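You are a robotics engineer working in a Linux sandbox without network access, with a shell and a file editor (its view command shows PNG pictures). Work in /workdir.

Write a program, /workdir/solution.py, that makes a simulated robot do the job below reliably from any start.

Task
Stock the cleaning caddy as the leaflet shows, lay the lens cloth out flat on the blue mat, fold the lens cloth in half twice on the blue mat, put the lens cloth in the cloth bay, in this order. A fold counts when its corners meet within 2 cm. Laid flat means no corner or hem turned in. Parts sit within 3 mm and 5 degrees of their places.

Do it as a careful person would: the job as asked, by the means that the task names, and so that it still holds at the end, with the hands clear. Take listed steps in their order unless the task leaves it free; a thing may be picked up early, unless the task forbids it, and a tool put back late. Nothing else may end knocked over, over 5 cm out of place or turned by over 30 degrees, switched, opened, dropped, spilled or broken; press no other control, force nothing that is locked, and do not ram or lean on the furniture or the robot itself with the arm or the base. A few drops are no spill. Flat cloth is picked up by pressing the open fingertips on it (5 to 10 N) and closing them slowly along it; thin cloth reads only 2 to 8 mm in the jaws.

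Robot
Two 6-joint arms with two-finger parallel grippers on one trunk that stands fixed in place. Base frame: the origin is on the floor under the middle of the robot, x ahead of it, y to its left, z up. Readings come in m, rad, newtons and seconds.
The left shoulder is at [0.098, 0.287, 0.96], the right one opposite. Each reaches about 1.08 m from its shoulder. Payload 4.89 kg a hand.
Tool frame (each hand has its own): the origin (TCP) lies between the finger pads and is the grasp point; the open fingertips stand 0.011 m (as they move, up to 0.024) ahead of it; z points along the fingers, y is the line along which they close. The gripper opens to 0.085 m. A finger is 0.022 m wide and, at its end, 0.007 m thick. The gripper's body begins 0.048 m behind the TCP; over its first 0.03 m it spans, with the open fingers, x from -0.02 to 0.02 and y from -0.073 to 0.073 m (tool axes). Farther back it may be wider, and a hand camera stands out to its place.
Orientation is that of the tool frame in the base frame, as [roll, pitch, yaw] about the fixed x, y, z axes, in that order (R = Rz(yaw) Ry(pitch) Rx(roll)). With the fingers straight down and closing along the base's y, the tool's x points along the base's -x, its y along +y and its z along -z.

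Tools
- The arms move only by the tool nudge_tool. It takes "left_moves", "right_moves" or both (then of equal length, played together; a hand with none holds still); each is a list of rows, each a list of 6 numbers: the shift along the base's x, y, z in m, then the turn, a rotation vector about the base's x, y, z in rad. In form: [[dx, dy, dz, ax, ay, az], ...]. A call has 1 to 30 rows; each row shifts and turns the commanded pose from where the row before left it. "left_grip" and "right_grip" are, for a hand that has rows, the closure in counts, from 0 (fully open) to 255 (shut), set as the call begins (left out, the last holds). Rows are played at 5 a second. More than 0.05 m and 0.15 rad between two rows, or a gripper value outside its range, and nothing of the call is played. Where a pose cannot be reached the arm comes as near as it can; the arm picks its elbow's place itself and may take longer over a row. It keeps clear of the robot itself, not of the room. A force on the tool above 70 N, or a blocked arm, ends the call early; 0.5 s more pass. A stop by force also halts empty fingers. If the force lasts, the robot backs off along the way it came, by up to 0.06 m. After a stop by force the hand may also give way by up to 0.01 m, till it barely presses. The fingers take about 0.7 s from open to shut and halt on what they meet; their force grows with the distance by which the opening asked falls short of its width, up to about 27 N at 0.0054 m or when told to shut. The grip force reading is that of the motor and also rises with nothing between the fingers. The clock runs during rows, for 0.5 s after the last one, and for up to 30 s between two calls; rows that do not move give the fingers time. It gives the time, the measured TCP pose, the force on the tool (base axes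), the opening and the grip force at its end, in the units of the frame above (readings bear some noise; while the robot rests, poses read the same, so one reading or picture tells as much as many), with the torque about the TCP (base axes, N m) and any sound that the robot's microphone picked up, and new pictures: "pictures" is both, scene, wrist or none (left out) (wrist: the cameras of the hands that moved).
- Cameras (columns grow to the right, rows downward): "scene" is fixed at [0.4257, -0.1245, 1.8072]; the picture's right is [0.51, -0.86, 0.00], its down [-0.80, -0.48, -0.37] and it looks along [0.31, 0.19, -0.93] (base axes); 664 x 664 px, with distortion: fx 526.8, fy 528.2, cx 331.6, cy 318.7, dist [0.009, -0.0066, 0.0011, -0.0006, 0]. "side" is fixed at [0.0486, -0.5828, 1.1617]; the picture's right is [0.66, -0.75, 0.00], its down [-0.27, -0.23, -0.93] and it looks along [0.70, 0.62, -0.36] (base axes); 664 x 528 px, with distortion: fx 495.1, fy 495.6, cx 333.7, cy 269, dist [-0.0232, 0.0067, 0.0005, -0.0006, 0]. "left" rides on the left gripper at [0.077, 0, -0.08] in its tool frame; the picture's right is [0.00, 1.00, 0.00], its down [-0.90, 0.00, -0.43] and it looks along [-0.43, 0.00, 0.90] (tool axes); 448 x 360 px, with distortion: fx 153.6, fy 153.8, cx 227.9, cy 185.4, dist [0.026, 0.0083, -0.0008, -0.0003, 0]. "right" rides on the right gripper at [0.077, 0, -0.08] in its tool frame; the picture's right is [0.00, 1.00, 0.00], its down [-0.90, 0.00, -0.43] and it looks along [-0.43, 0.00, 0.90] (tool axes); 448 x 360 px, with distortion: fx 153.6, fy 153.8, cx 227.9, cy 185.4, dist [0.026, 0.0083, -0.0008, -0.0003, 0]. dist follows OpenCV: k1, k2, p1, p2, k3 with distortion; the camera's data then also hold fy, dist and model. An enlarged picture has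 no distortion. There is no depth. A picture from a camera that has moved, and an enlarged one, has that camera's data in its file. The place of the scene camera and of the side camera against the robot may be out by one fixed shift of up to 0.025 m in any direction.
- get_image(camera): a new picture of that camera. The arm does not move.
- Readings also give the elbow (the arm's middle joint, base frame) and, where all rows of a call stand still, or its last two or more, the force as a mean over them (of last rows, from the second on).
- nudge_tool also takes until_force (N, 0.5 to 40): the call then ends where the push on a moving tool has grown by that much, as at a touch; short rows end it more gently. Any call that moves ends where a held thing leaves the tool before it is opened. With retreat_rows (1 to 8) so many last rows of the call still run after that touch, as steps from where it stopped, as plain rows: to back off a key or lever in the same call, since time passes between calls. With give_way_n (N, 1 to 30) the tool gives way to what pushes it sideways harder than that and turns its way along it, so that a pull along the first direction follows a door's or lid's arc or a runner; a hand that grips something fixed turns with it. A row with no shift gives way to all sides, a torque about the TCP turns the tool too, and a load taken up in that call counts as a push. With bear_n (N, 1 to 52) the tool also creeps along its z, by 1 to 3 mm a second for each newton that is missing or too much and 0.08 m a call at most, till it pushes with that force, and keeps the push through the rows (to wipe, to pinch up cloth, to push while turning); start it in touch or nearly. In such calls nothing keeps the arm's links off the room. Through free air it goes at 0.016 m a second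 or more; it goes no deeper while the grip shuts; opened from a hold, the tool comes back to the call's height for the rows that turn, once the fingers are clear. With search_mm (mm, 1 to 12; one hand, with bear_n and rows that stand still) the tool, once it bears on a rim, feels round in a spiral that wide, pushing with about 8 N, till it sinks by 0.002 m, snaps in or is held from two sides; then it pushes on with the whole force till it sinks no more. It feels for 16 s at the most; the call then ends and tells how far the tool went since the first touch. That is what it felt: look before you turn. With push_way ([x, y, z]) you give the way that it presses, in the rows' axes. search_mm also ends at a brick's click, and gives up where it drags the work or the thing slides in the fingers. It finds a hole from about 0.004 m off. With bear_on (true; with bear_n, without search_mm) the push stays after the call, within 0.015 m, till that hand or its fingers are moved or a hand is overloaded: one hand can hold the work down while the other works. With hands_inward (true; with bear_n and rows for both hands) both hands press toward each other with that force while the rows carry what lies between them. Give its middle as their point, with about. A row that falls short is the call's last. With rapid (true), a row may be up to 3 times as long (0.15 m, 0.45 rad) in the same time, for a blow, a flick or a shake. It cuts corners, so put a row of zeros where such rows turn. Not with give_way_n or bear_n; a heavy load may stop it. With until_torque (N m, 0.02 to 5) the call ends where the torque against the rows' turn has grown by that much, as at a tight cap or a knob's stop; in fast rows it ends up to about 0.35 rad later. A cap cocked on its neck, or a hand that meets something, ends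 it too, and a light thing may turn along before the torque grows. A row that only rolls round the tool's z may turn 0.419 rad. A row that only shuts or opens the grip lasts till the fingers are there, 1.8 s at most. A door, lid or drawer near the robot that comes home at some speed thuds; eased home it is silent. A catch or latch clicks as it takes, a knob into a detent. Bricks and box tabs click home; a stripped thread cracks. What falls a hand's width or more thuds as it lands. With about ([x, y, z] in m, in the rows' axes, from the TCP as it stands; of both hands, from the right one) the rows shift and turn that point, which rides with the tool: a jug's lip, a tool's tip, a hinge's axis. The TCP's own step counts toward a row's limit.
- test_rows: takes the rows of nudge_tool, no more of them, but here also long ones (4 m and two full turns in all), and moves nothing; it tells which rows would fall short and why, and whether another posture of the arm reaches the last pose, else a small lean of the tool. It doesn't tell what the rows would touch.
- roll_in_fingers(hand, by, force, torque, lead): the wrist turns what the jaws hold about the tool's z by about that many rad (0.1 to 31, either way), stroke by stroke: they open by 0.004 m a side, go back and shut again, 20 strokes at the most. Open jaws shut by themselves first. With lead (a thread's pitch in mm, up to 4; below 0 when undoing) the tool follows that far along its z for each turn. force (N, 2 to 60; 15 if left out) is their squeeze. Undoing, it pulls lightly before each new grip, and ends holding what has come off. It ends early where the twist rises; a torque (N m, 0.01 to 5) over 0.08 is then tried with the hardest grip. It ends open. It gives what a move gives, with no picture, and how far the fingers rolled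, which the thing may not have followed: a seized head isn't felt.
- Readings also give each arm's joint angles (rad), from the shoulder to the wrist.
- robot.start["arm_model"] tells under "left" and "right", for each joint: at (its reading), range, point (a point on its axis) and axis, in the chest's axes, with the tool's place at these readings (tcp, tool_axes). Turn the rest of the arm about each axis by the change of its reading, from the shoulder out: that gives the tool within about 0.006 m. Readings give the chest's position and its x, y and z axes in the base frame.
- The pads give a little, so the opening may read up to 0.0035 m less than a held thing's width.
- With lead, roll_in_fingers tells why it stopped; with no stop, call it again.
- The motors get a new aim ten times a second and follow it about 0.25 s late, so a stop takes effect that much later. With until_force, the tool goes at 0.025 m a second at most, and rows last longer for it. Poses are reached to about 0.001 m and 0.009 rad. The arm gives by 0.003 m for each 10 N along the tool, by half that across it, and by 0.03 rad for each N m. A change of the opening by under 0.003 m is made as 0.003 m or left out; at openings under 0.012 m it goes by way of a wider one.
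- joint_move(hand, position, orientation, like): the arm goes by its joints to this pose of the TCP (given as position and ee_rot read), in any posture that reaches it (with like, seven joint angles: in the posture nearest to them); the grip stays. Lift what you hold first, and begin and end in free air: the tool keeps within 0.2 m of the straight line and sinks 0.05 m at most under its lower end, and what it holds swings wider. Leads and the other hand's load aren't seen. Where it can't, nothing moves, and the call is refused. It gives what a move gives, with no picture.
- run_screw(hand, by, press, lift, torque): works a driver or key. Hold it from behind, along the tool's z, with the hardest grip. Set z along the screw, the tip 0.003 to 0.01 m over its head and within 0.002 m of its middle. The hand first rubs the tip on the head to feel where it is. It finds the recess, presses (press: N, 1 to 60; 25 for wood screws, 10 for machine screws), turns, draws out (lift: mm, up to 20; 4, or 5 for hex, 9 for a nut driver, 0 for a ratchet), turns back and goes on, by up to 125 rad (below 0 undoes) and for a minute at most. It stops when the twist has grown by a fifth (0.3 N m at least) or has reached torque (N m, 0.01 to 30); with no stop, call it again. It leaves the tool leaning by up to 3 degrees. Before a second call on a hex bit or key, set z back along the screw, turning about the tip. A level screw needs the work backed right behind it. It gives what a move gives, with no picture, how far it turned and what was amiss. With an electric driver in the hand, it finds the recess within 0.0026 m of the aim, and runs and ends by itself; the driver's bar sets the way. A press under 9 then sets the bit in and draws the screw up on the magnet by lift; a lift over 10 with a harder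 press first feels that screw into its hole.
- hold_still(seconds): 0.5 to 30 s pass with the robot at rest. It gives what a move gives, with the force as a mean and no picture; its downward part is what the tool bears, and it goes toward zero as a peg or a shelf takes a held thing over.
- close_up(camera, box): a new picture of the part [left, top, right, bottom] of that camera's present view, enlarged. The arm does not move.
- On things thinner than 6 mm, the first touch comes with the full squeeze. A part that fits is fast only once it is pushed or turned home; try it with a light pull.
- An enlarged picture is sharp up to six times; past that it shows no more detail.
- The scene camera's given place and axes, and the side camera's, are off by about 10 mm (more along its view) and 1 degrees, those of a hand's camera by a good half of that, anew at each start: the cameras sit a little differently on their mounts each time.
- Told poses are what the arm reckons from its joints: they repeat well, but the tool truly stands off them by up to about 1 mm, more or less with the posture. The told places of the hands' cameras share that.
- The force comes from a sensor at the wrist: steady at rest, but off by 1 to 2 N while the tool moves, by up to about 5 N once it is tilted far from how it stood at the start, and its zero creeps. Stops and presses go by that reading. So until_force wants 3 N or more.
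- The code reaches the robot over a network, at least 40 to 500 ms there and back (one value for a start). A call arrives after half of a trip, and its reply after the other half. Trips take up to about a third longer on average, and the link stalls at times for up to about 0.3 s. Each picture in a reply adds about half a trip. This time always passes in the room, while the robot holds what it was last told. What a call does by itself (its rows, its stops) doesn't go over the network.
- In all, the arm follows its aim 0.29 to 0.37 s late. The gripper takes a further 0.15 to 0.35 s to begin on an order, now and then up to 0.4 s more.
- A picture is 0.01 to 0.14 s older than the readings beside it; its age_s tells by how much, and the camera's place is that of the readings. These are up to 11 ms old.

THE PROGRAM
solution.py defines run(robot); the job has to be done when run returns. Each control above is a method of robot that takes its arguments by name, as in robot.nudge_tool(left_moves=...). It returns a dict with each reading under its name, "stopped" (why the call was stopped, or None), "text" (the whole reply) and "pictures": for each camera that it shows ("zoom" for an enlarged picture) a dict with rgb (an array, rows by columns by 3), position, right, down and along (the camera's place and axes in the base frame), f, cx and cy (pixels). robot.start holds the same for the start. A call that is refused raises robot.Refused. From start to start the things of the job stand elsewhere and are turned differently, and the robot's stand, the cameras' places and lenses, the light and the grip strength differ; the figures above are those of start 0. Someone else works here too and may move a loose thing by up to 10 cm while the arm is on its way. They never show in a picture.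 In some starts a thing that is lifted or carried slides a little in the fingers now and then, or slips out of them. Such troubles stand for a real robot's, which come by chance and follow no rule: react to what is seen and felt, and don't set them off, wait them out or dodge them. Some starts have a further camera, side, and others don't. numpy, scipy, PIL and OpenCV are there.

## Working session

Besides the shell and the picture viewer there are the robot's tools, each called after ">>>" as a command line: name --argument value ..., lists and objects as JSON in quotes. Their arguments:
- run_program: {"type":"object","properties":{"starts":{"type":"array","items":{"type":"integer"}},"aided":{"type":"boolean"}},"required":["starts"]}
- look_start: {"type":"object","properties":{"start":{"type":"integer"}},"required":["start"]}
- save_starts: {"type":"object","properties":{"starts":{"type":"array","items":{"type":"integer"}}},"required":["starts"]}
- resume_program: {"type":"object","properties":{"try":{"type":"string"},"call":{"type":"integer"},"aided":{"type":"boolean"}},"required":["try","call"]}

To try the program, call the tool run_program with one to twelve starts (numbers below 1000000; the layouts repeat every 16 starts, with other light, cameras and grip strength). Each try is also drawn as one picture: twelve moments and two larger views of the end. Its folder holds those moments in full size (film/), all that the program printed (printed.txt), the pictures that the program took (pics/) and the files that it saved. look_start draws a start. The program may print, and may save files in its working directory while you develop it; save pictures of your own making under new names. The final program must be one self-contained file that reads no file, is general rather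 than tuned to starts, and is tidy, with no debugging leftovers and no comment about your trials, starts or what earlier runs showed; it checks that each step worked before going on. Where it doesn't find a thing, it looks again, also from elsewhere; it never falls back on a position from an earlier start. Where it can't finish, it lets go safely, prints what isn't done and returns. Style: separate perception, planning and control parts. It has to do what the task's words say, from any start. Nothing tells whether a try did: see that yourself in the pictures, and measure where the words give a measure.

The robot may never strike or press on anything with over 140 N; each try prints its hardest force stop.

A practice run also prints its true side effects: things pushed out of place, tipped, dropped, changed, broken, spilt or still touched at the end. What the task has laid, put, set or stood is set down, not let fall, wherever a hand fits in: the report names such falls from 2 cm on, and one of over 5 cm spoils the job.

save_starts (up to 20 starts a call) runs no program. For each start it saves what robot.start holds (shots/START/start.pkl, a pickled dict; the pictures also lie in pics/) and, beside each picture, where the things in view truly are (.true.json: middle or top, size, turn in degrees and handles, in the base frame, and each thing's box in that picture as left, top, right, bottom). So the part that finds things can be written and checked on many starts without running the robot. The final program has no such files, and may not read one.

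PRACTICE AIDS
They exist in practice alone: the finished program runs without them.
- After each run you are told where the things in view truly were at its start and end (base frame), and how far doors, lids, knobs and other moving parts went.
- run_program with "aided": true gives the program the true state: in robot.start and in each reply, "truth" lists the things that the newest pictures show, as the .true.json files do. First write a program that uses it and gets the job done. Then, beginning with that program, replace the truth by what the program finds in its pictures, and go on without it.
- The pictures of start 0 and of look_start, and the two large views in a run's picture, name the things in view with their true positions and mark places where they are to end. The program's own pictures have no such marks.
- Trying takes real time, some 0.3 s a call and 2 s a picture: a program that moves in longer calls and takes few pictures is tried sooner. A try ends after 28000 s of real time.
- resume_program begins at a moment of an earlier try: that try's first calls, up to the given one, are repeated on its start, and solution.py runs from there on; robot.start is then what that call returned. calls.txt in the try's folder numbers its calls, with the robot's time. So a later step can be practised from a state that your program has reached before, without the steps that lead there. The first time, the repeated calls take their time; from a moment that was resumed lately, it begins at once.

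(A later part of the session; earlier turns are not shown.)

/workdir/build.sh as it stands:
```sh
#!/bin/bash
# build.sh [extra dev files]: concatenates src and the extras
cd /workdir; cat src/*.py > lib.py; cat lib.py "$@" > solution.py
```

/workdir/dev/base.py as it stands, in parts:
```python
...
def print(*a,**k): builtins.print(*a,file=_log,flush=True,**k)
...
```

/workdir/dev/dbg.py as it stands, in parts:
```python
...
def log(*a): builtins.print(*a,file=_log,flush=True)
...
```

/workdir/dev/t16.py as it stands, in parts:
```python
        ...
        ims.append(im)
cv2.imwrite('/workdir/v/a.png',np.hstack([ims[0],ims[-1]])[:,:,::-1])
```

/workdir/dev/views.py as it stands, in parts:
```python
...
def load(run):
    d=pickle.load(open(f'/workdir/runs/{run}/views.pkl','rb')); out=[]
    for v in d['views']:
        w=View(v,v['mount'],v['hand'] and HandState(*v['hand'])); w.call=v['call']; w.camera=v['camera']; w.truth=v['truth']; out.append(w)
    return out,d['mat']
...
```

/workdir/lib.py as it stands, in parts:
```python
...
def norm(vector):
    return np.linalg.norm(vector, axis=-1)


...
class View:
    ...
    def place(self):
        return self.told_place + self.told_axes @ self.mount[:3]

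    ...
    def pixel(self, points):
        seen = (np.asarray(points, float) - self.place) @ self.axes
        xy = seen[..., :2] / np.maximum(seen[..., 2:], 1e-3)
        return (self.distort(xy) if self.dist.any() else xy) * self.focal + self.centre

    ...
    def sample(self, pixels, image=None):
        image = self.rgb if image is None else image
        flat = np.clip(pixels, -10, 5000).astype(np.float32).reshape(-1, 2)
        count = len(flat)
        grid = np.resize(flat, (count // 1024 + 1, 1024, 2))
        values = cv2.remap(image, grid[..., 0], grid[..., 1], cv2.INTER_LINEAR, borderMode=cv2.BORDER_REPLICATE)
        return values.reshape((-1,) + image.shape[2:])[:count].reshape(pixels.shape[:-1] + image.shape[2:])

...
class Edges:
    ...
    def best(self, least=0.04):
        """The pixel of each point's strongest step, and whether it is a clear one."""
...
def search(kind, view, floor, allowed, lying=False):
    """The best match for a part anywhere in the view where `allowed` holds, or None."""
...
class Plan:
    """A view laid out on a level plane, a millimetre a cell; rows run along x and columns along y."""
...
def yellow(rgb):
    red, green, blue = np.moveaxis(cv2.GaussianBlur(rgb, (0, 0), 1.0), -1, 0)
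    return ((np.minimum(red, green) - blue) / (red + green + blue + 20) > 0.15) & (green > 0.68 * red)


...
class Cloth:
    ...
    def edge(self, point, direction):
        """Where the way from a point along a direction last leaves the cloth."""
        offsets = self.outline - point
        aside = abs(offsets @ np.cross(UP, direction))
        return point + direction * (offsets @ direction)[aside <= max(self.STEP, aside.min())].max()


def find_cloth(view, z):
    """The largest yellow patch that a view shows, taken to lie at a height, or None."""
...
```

View /workdir/runs/023_start2/film.png

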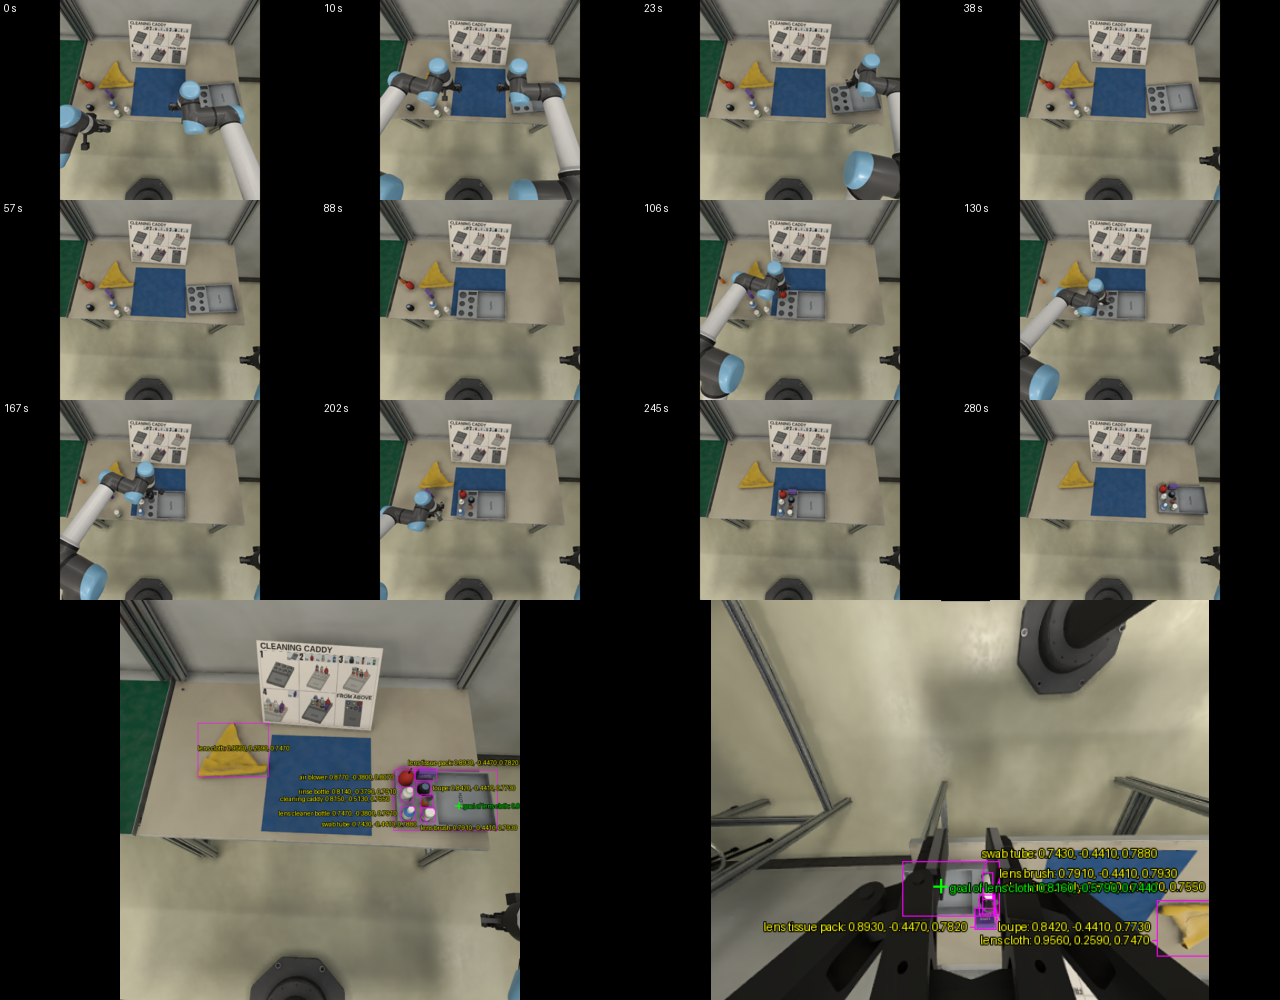

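```bash
cd /workdir && sed -n 1,94p dev/e19.py | cut -c1-330; cat src/c_geom.py; cat dev/views.py; sed -n 1,75p src/d_view.py
```

```text
def level(bench): return bench.mat[3]+CLOTH_THICKNESS
NS=[0]
def look(b,bench,tag,z=None):
    b.park(); z=z or level(bench)
    c=find_cloth(b.view('scene'),z); v=b.view('scene',c.middle,0.26); c=find_cloth(v,z); cl(tag)
    K=c.outline[c.corners]; T=own()
    log('   spread %.3f'%c.spread,'chords',np.array([norm(s[0]-s[-1]) for s in c.sides]),'arcs',np.array([len(s)*c.STEP for s in c.sides]),'folds',len(c.folds),'err',np.array([norm((T-k)[:,:2]).min() for k in K])*1000)
    im=topview(v,bench.point(0,0),0.25).copy(); M=bench.point(0,0)
    for k in T: cv2.circle(im,(int((M[1]+.25-k[1])*1000),int((M[0]+.25-k[0])*1000)),4,(255,0,0),1)
    NS[0]+=1; cv2.imwrite('t%d%s.png'%(NS[0],tag),im[:,:,::-1]); return c
def follow(b,stops,twists=None,step=0.03,**k):
    P=[s.poses(twists=twists) for s in spans_along(stops)]
    r=b.move({h:[p[h] for p in P] for h in HANDS},step=step+0.005,**k)
    if r: log('   follow:',r)
    return r
def pinch(b,poses,w,force=7):
    b.move({h:[p.raised(0.003-tip_setback(w))] for h,p in poses.items()},{h:w for h in poses})
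    b.stay(poses,5,bear_n=force,push_way=DOWN); b.stay(poses,2,{h:0 for h in poses},bear_n=force,push_way=DOWN); log('pinched',[(h,b.opening(h),round(norm(poses[h].lean),2)) for h in poses])
def over(b,poses,w):
    r=b.move({h:[tips_at(h,p.tip+UP*0.13,p.yaw,p.lean),p.raised(0.04)] for h,p in poses.items()},{h:w for h in poses})
    if r: log('   over:',r)
def now(b): return Span.between(b.tip('left'),b.tip('right'))
def taut(b,s,most):
    n=int(min(30,(most-s.width)/0.003))
    if n>0: b.shift({h:s.outward(h)*0.0015*n for h in HANDS},n,until_force=4)
    w=now(b).width; log('taut %.3f'%w,[b.opening(h) for h in HANDS]); return replace(s,width=w-0.006)
def hang_lay(b,bench,s,end,sign,twists=None,length=0.28):
    s=replace(s,width=s.width-0.004); up=s.shifted(UP*0.1)
    top=Span(at(bench.point(-0.03,0),level(bench)+length+0.045),end.angle,s.width); top.middle[1]=end.middle[1]
    follow(b,[s,up,top],twists); top=taut(b,top,0.30); end=replace(end,width=top.width); d=sign*end.ahead
    flat=replace(end,tilt=0)
    follow(b,[top,flat.shifted(-d*(length+0.03)+UP*(length+0.03)),flat.shifted(-d*length+UP*(length-0.025)),end.shifted(-d*0.05+UP*0.04),end.shifted(-d*0.005+UP*0.02)],twists)
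    return end
def down(b,s,z,twists=None):
    P={h:on_fingertips(p).raised(z) for h,p in s.poses(twists=twists).items()}; b.move({h:[p] for h,p in P.items()},step=0.01); return P
def rise(b,d=np.zeros(3)): b.move({h:[b.pose(h).shifted(d*0.01+UP*0.03),tips_at(h,b.tip(h)+UP*0.09,b.pose(h).yaw,b.pose(h).lean)] for h in HANDS},step=0.02)
def heap(b,bench,tilt,ang):
    c=look(b,bench,'heap',bench.height+0.01)
    log('scene',[(c.outline[i][:2],round(c.notch(i),2),round(np.degrees(bearing(c.inward(i))))) for i in c.tips])
    bench.look_down('left',c.middle-[0.09,0.04,0]); v=b.view('left',c.middle,0.19); save('heapw',v); c=find_cloth(v,bench.height+0.012)
    log([(c.outline[i][:2],round(c.notch(i),2),round(np.degrees(bearing(c.inward(i))))) for i in c.tips])
    A,B=sorted(sorted(c.tips,key=c.notch)[-2:],key=lambda i:-c.outline[i][1])
    n=c.inward(A); P=at(c.outline[A]+0.012*n,bench.height+0.009); pl=tips_at('left',P,usable_yaw('left',P,bearing(-n)),level=True)
    n=c.inward(B); P=at(c.outline[B]+0.018*n,bench.height+0.0045); pr=on_fingertips(tips_at('right',P,arm_bearing('right',P)+0.25,level=True))
    log('A',pl.tip-own()[0],pl.yaw,'B',pr.tip-own()[1],pr.yaw,pr.lean)
    over(b,{'left':pl},0.055); b.move({'left':[pl]},step=0.03)
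    for w in (0.035,0.015,0): b.jaws({'left':w})
    log('A',b.opening('left'))
    over(b,{'right':pr},0.05); pinch(b,{'right':pr},0.05)
    s=now(b); tw={h:b.pose(h).yaw-s.angle for h in HANDS}; s=replace(s,width=min(s.width,0.204))
    end=hang_lay(b,bench,s,Span(at([0.69,bench.mat[1]+0.0],level(bench)),np.pi/2+ang,0,-tilt),-1,tw)
    down(b,end,0.006,tw); b.stay(HANDS,2,{h:0.035 for h in HANDS}); rise(b,-end.ahead)
def spots(c,side,inside,aside):
    out=[]
    for k,e in ((side[0],unit(side[-1]-side[0])),(side[-1],unit(side[0]-side[-1]))):
        n=np.cross(UP,unit(side[-1]-side[0]))
        p=c.edge(k+e*0.03+n*max(inside,0.02),-e)+e*aside
        out.append(c.edge(p,-n)+n*inside)
    return out
def spans_on(a,b): return [Span(at((a+b)/2,a[2]),np.pi/2+wrap(bearing(p-q)-np.pi/2),norm(a-b)) for p,q in ((a,b),(b,a))]
def best_span(a,b):
    def cost(s):
        P=s.poses(True); return sum(norm(p.lean) for p in P.values())+abs(s.angle-np.pi/2)*0.3+5*(not workable(P))
    return min(spans_on(a,b),key=cost)
def side_toward(c,d): return max(c.sides,key=lambda s:s.mean(0)@d)
def hem_round(b,bench,c,d,sign,style,m):
    w=0.045; s=best_span(*spots(c,side_toward(c,d),w/2+m,0.014)); P={h:on_fingertips(p) for h,p in s.poses(True).items()}; log('span',s)
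    over(b,P,w); pinch(b,P,w)
    tilt={'a':0.26,'b':-0.5,'c':0,'d':-0.5,'e':-0.9,'f':0.6}[style]
    end=hang_lay(b,bench,now(b),Span(at(bench.point(sign*0.10,0),level(bench)),np.pi/2,0,sign*tilt),sign); d=sign*end.ahead
    if style in 'ac':
        down(b,end,0.001); b.stay(HANDS,4,bear_n=4,push_way=DOWN); b.stay(HANDS,5,{h:0.085 if style=='a' else w for h in HANDS},bear_n=4,push_way=DOWN)
        if style=='a': b.shift({h:d*0.03 for h in HANDS},5,bear_n=4,push_way=DOWN)
    else:
        down(b,end,0.018 if style=='d' else 0.005); b.stay(HANDS,2,{h:0.03 for h in HANDS})
    rise(b,d)
def smooth(b,bench,c,d,dist,inside=0.007,force=3):
    s=best_span(*spots(c,side_toward(c,d),inside,0.016)); d=s.ahead*np.sign(s.ahead@d); s=replace(s,tilt=0.2*np.sign(s.ahead@d))
    e=replace(s.shifted(d*dist),width=s.width+0.006); lean={h:p.lean for h,p in e.poses().items()}
    P={h:on_fingertips(tips_at(h,s.tip(h),p.yaw,p.lean)) for h,p in e.poses().items()}
    over(b,P,0); b.move({h:[p.raised(0.003)] for h,p in P.items()},step=0.02); b.stay(HANDS,3,bear_n=force,push_way=DOWN)
    b.shift({h:e.tip(h)-s.tip(h) for h in HANDS},6,bear_n=force,push_way=DOWN); log('smoothed',[(b.force(h),round(norm(P[h].lean),2)) for h in HANDS]); rise(b)
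def run(robot):
    robot=Spy(robot); b=Body(robot); bench=Bench(b); n=int(os.getcwd().split('start')[-1]); X=np.array([1.,0,0]); Y=np.array([0,1.,0])
    sign,style,m,tilt=VAR[n]; log(VAR[n])
    try:
        bench.measure(); heap(b,bench,tilt,0.0); c=look(b,bench,'r1')
        hem_round(b,bench,c,Y,sign,style,m); c=look(b,bench,'r2'+style)
        smooth(b,bench,c,sign*X,0.04); c=look(b,bench,'s')
        hem_round(b,bench,c,-X,sign,style,m); c=look(b,bench,'r3')
        smooth(b,bench,c,sign*X,0.04); c=look(b,bench,'s')
    finally: dump(bench)
VAR={14:(-1,'a',.002,.6),30:(-1,'b',.006,.6),46:(-1,'c',.006,.6),62:(-1,'d',.006,.3),78:(-1,'e',.006,.3),94:(-1,'f',-.008,.9),
     2:(1,'b',.006,.6),18:(1,'d',.002,.6),34:(1,'e',.002,.9),1:(1,'b',-.008,.3),17:(-1,'b',.002,.9),33:(1,'c',.002,.6)}

# ---------------------------------------------------------------- geometry

UP = np.array([0.0, 0.0, 1.0])


def turn(vector):
    return Rotation.from_rotvec(np.asarray(vector, float)).as_matrix()


def about_z(angle):
    c, s = np.cos(angle), np.sin(angle)
    return np.array([[c, -s, 0.0], [s, c, 0.0], [0.0, 0.0, 1.0]])


def heading(angle):
    return np.array([np.cos(angle), np.sin(angle), 0.0])


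def bearing(vector):
    return np.arctan2(vector[1], vector[0])


def wrap(angle, half=np.pi):
    return (angle + half) % (2 * half) - half


def norm(vector):
    return np.linalg.norm(vector, axis=-1)


def unit(vector):
    vector = np.asarray(vector, float)
    return vector / np.maximum(norm(vector), 1e-12)[..., None]


def at(point, z):
    """The point's x and y at height z."""
    return np.array([point[0], point[1], z])


def placed(points, pose, z=0.0):
    """Points of a thing's own frame in the base frame; pose is (x, y, yaw)."""
    return np.asarray(points, float) @ about_z(pose[2]).T + [pose[0], pose[1], z]


def local(points, pose, z=0.0):
    return (np.asarray(points, float) - [pose[0], pose[1], z]) @ about_z(pose[2])


def circle(x, y, radius, z, count):
    angles = np.arange(count) * 2 * np.pi / count
    return np.column_stack([x + radius * np.cos(angles), y + radius * np.sin(angles), np.full(count, z)])


def rectangle(x, y, size, z):
    return np.array([[x + i * size[0] / 2, y + j * size[1] / 2, z] for i, j in ((-1, -1), (1, -1), (1, 1), (-1, 1))])


def along_outline(corners, step):
    """Points spread along a closed polygon, and its direction at each."""
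    points, directions = [], []
    for a, b in zip(corners, np.roll(corners, -1, axis=0)):
        count = max(1, int(round(norm(b - a) / step)))
        points.append(a + np.outer((np.arange(count) + 0.5) / count, b - a))
        directions.append(np.tile(unit(b - a), (count, 1)))
    return np.vstack(points), np.vstack(directions)

import sys; sys.path.insert(0,'/workdir')
from lib import *
import pickle
np.set_printoptions(precision=4,suppress=True,linewidth=170)
def load(run):
    d=pickle.load(open(f'/workdir/runs/{run}/views.pkl','rb')); out=[]
    for v in d['views']:
        w=View(v,v['mount'],v['hand'] and HandState(*v['hand'])); w.call=v['call']; w.camera=v['camera']; w.truth=v['truth']; out.append(w)
    return out,d['mat']
def sheet(ims,cols,name,h=300):
    ims=[cv2.resize(np.ascontiguousarray(i).astype(np.uint8),(int(h*1.25),h),interpolation=cv2.INTER_AREA) for i in ims]
    while len(ims)%cols: ims.append(ims[0]*0)
    cv2.imwrite('/workdir/v/'+name+'.png',np.vstack([np.hstack(ims[k:k+cols]) for k in range(0,len(ims),cols)])[:,:,::-1])

# ---------------------------------------------------------------- perception: pictures and edges

BENCH_COLOUR = np.array([168.0, 164.0, 145.0])
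COLOURS = {     # ranges of brightness, redness and blueness against the bench, and the softness of their ends
    "red": ((-1.6, 0.2), (0.75, 2.0), (-0.3, 0.2), 0.3),
    "orange": ((-1.2, 0.2), (0.38, 0.8), (-1.2, -0.35), 0.2),
    "yellow": ((-1.2, 0.3), (0.0, 0.3), (-1.6, -0.45), 0.2),
    "green": ((-1.3, 0.1), (-1.0, -0.22), (-0.7, -0.12), 0.18),
    "blue": ((-1.2, 0.2), (-1.0, -0.22), (0.3, 0.9), 0.25),
    "glass": ((-0.8, 0.5), (-0.4, 0.0), (0.15, 0.45), 0.12),
    "purple": ((-1.2, 0.2), (0.12, 0.45), (0.4, 1.0), 0.25),
    "white": ((0.06, 0.9), (-0.08, 0.05), (0.06, 0.16), 0.2),
    "metal": ((-1.0, 0.5), (-0.15, 0.15), (-0.15, 0.15), 0.2),
    "grey": ((-1.4, -0.45), (-0.08, 0.1), (-0.02, 0.16), 0.2),
    "black": ((-4.0, -1.1), (-0.2, 0.2), (-0.15, 0.25), 0.4),
}


@dataclass
class HandState:
    position: np.ndarray
    axes: np.ndarray
    opening: float


class View:
    """A picture with its camera. `mount` (shift and turn in the camera's axes) corrects the told pose."""

    def __init__(self, picture, mount, hand=None):
        self.rgb = np.asarray(picture["rgb"], np.float32)
        self.size = np.array(self.rgb.shape[1::-1])
        self.told_place = np.array(picture["position"], float)
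        self.told_axes = np.column_stack([picture[key] for key in ("right", "down", "along")])
        self.focal = np.array([picture["f"], picture.get("fy", picture["f"])])
        self.centre = np.array([picture["cx"], picture["cy"]]) - 0.5
        self.dist = np.array(picture.get("dist", np.zeros(5)), float)
        self.mount, self.hand = mount, hand
        self.likeness, self.detail, self.steepness = map(cache, (self.likeness, self.detail, self.steepness))

    @property
    def place(self):
        return self.told_place + self.told_axes @ self.mount[:3]

    @property
    def axes(self):
        return self.told_axes @ turn(self.mount[3:])

    def distort(self, xy):
        k1, k2, p1, p2, k3 = self.dist
        x, y = xy[..., 0], xy[..., 1]
        r2 = x * x + y * y
        gain = 1 + r2 * (k1 + r2 * (k2 + r2 * k3))
        return np.stack([x * gain + 2 * p1 * x * y + p2 * (r2 + 2 * x * x),
                         y * gain + p1 * (r2 + 2 * y * y) + 2 * p2 * x * y], axis=-1)

    def pixel(self, points):
        seen = (np.asarray(points, float) - self.place) @ self.axes
        xy = seen[..., :2] / np.maximum(seen[..., 2:], 1e-3)
        return (self.distort(xy) if self.dist.any() else xy) * self.focal + self.centre

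    def on_plane(self, pixels, z):
        wanted = (np.asarray(pixels, float) - self.centre) / self.focal
        xy = wanted.copy()
        for _ in range(8 if self.dist.any() else 0):
            xy += 0.8 * (wanted - self.distort(xy))
        rays = np.concatenate([xy, np.ones_like(xy[..., :1])], axis=-1) @ self.axes.T
        return self.place + rays * ((z - self.place[2]) / rays[..., 2])[..., None]

    def scale(self, point):
        """Pixels per metre at the point."""
        return self.focal[0] / ((np.asarray(point) - self.place) @ self.axes[:, 2])

    def shows(self, pixels, margin=2):
        return np.all((pixels > margin) & (pixels < self.size - 1 - margin), axis=-1)
```

```bash
cd /workdir && ./build.sh && cat > dev/t21.py <<'E'
from views import *
ims=[]
for s in (14,30,46,62,1,17,2,18,12,28,11):
    V,mat=load(f'030_start{s}')
    L=open(f'/workdir/runs/030_start{s}/log.txt').read()
    import re
    call=int(re.search(r'\[(\d+) \d+\] f1',L)[1]); v=[v for v in V if v.call==call][0]
    c=find_cloth(v,mat[3]+0.0025); P=Plan(v,c.middle,0.17)
    g=np.log(P.rgb[...,:2].mean(-1)+10).astype(np.float32); d=cv2.GaussianBlur(g,(0,0),0.8)-cv2.GaussianBlur(g,(0,0),3)
    im=np.clip(128+d*2500,0,255)[::-1,::-1][:,70:270]; ims.append(np.repeat(im[...,None],3,2))
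    w=[x for x in V if x.call>call and x.camera=='left'][0]
    K=c.edge(c.middle,np.array([0,1.,0])); P=Plan(w,K,0.05); g=np.log(P.rgb[...,:2].mean(-1)+10).astype(np.float32); d=cv2.GaussianBlur(g,(0,0),0.6)-cv2.GaussianBlur(g,(0,0),2.5)
    im=cv2.resize(np.clip(128+d*2500,0,255)[::-1,::-1],(340,340))[:,70:270]; ims.append(np.repeat(im[...,None],3,2))
ims+= [ims[0]*0]*2
cv2.imwrite('/workdir/v/a.png',np.vstack([np.hstack([i[:340,:200] for i in ims[k:k+8]]) for k in (0,8,16)]))
E
cd dev && python3 t21.py
```

```text
[ WARN:0@2.137] global loadsave.cpp:1063 imwrite_ Unsupported depth image for selected encoder is fallbacked to CV_8U.
```

View /workdir/v/a.png

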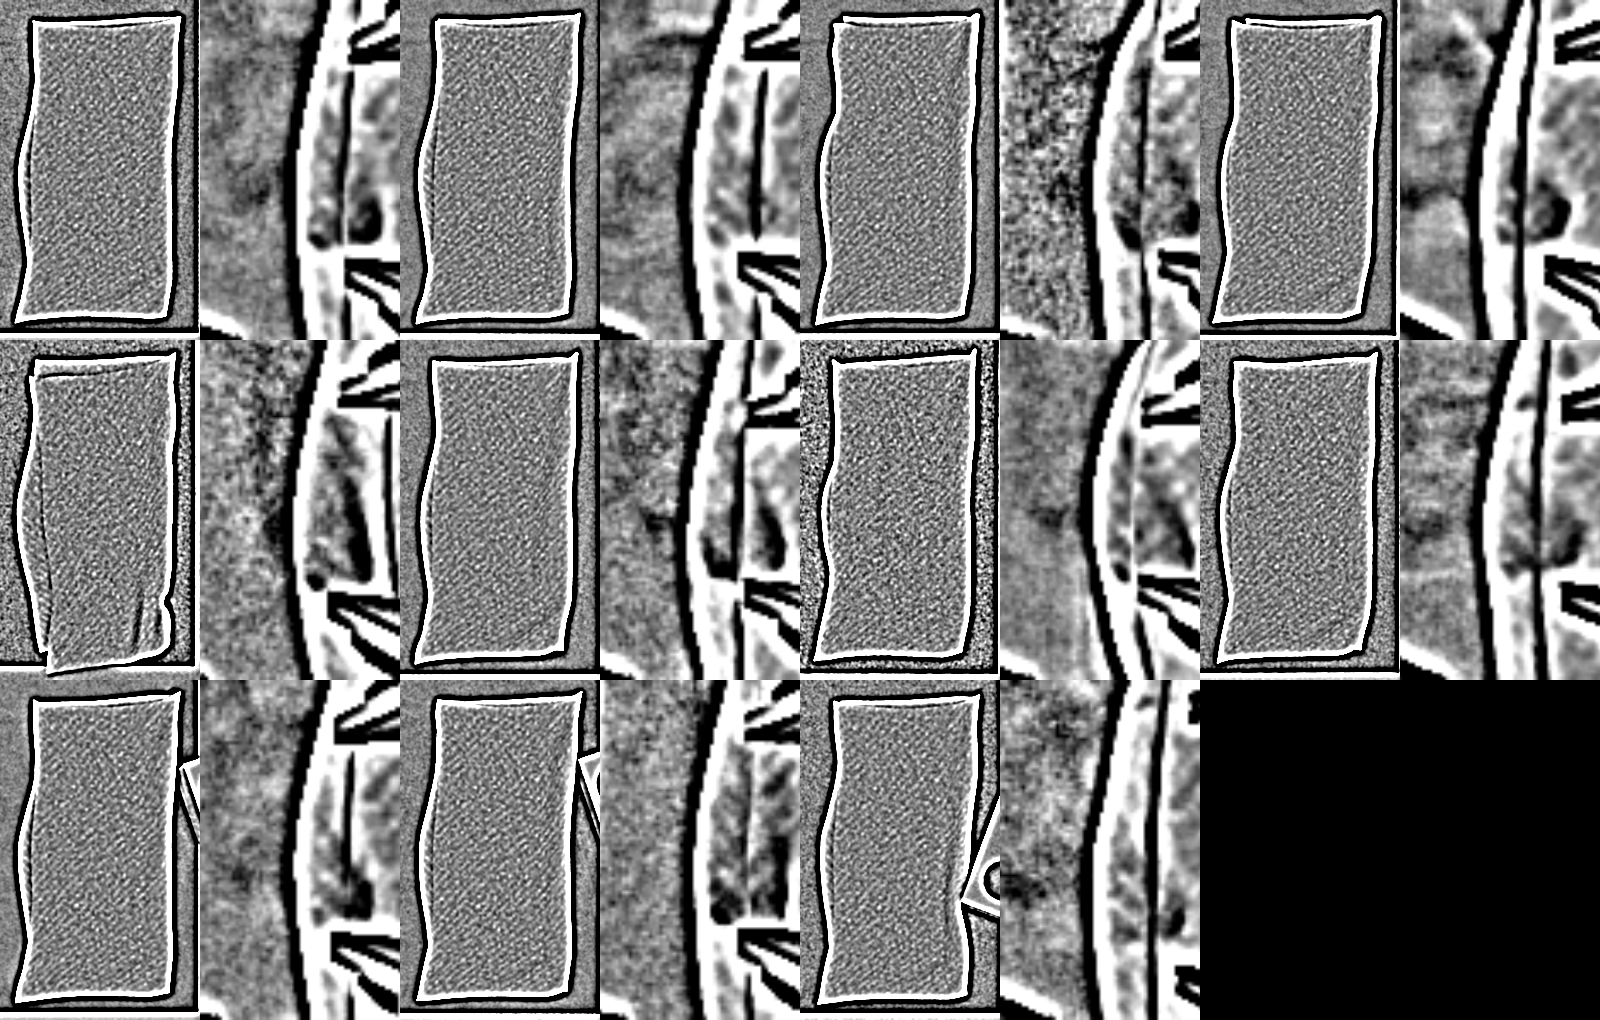

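```bash
cd /workdir && cat > dev/t21.py <<'E'
from views import *
import re
for s in (14,30,46,62,1,17,2,18,12,28,11):
    V,mat=load(f'030_start{s}')
    L=open(f'/workdir/runs/030_start{s}/log.txt').read()
    call=int(re.search(r'\[(\d+) \d+\] f1',L)[1]); v=[v for v in V if v.call==call][0]; z=mat[3]+0.0025
    c=find_cloth(v,z); Y=np.array([0,1.,0]); K=c.edge(c.middle,Y); O=c.edge(c.middle,-Y)
    w=[x for x in V if x.call>call and x.camera=='left'][0]
    ins=np.arange(-0.008,0.04,0.0005); best=[]
    for sl in np.arange(-0.2,0.21,0.04):
        al=np.arange(-0.015,0.0151,0.001); pts=K-Y*(ins[:,None,None]+sl*al[None,:,None])+np.array([1.,0,0])*al[None,:,None]
        rgb=w.sample(w.pixel(pts)); g=np.log(rgb[...,:2].mean(-1)+10).mean(1); d=(np.roll(g,4)+np.roll(g,-4))/2-g
        e=ins[yellow(rgb).mean(1)>0.5][0]; d[(ins<e+0.005)|(ins>0.036)]=0
        best.append((d.max(),ins[d.argmax()],e))
    d,h,e=max(best); el=np.arctan2(w.place[2]-z,norm((w.place-K)[:2]))
    print(s,'width %.1f spread %.3f outer %.1f hem %.1f contrast %.3f el %.2f strip %.1f'%(norm(K-O)*1000,c.spread,e*1000,h*1000,d,el,(h-e-0.0015/np.tan(el))*1000))
E
cd dev && python3 t21.py
```

```text
14 width 150.0 spread 0.484 outer 0.5 hem 13.5 contrast 0.133 el 0.75 strip 11.4
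30 width 148.0 spread 0.480 outer -1.0 hem 17.5 contrast 0.193 el 0.71 strip 16.8
46 width 148.6 spread 0.482 outer 0.0 hem 12.5 contrast 0.102 el 0.80 strip 11.1
62 width 149.0 spread 0.481 outer -4.5 hem 7.0 contrast 0.184 el 0.53 strip 8.9
1 width 154.0 spread 0.483 outer -0.5 hem 27.0 contrast 0.389 el 0.91 strip 26.3
17 width 149.0 spread 0.474 outer -2.0 hem 12.0 contrast 0.194 el 0.70 strip 12.2
2 width 146.0 spread 0.469 outer -1.0 hem 8.5 contrast 0.036 el 0.75 strip 7.9
18 width 149.0 spread 0.470 outer -3.5 hem 11.5 contrast 0.146 el 0.52 strip 12.4
12 width 150.8 spread 0.484 outer 0.0 hem 14.5 contrast 0.173 el 0.78 strip 13.0
28 width 147.6 spread 0.475 outer 0.0 hem 25.5 contrast 0.085 el 0.98 strip 24.5
11 width 148.0 spread 0.474 outer -1.0 hem 16.0 contrast 0.213 el 0.57 strip 14.6
```

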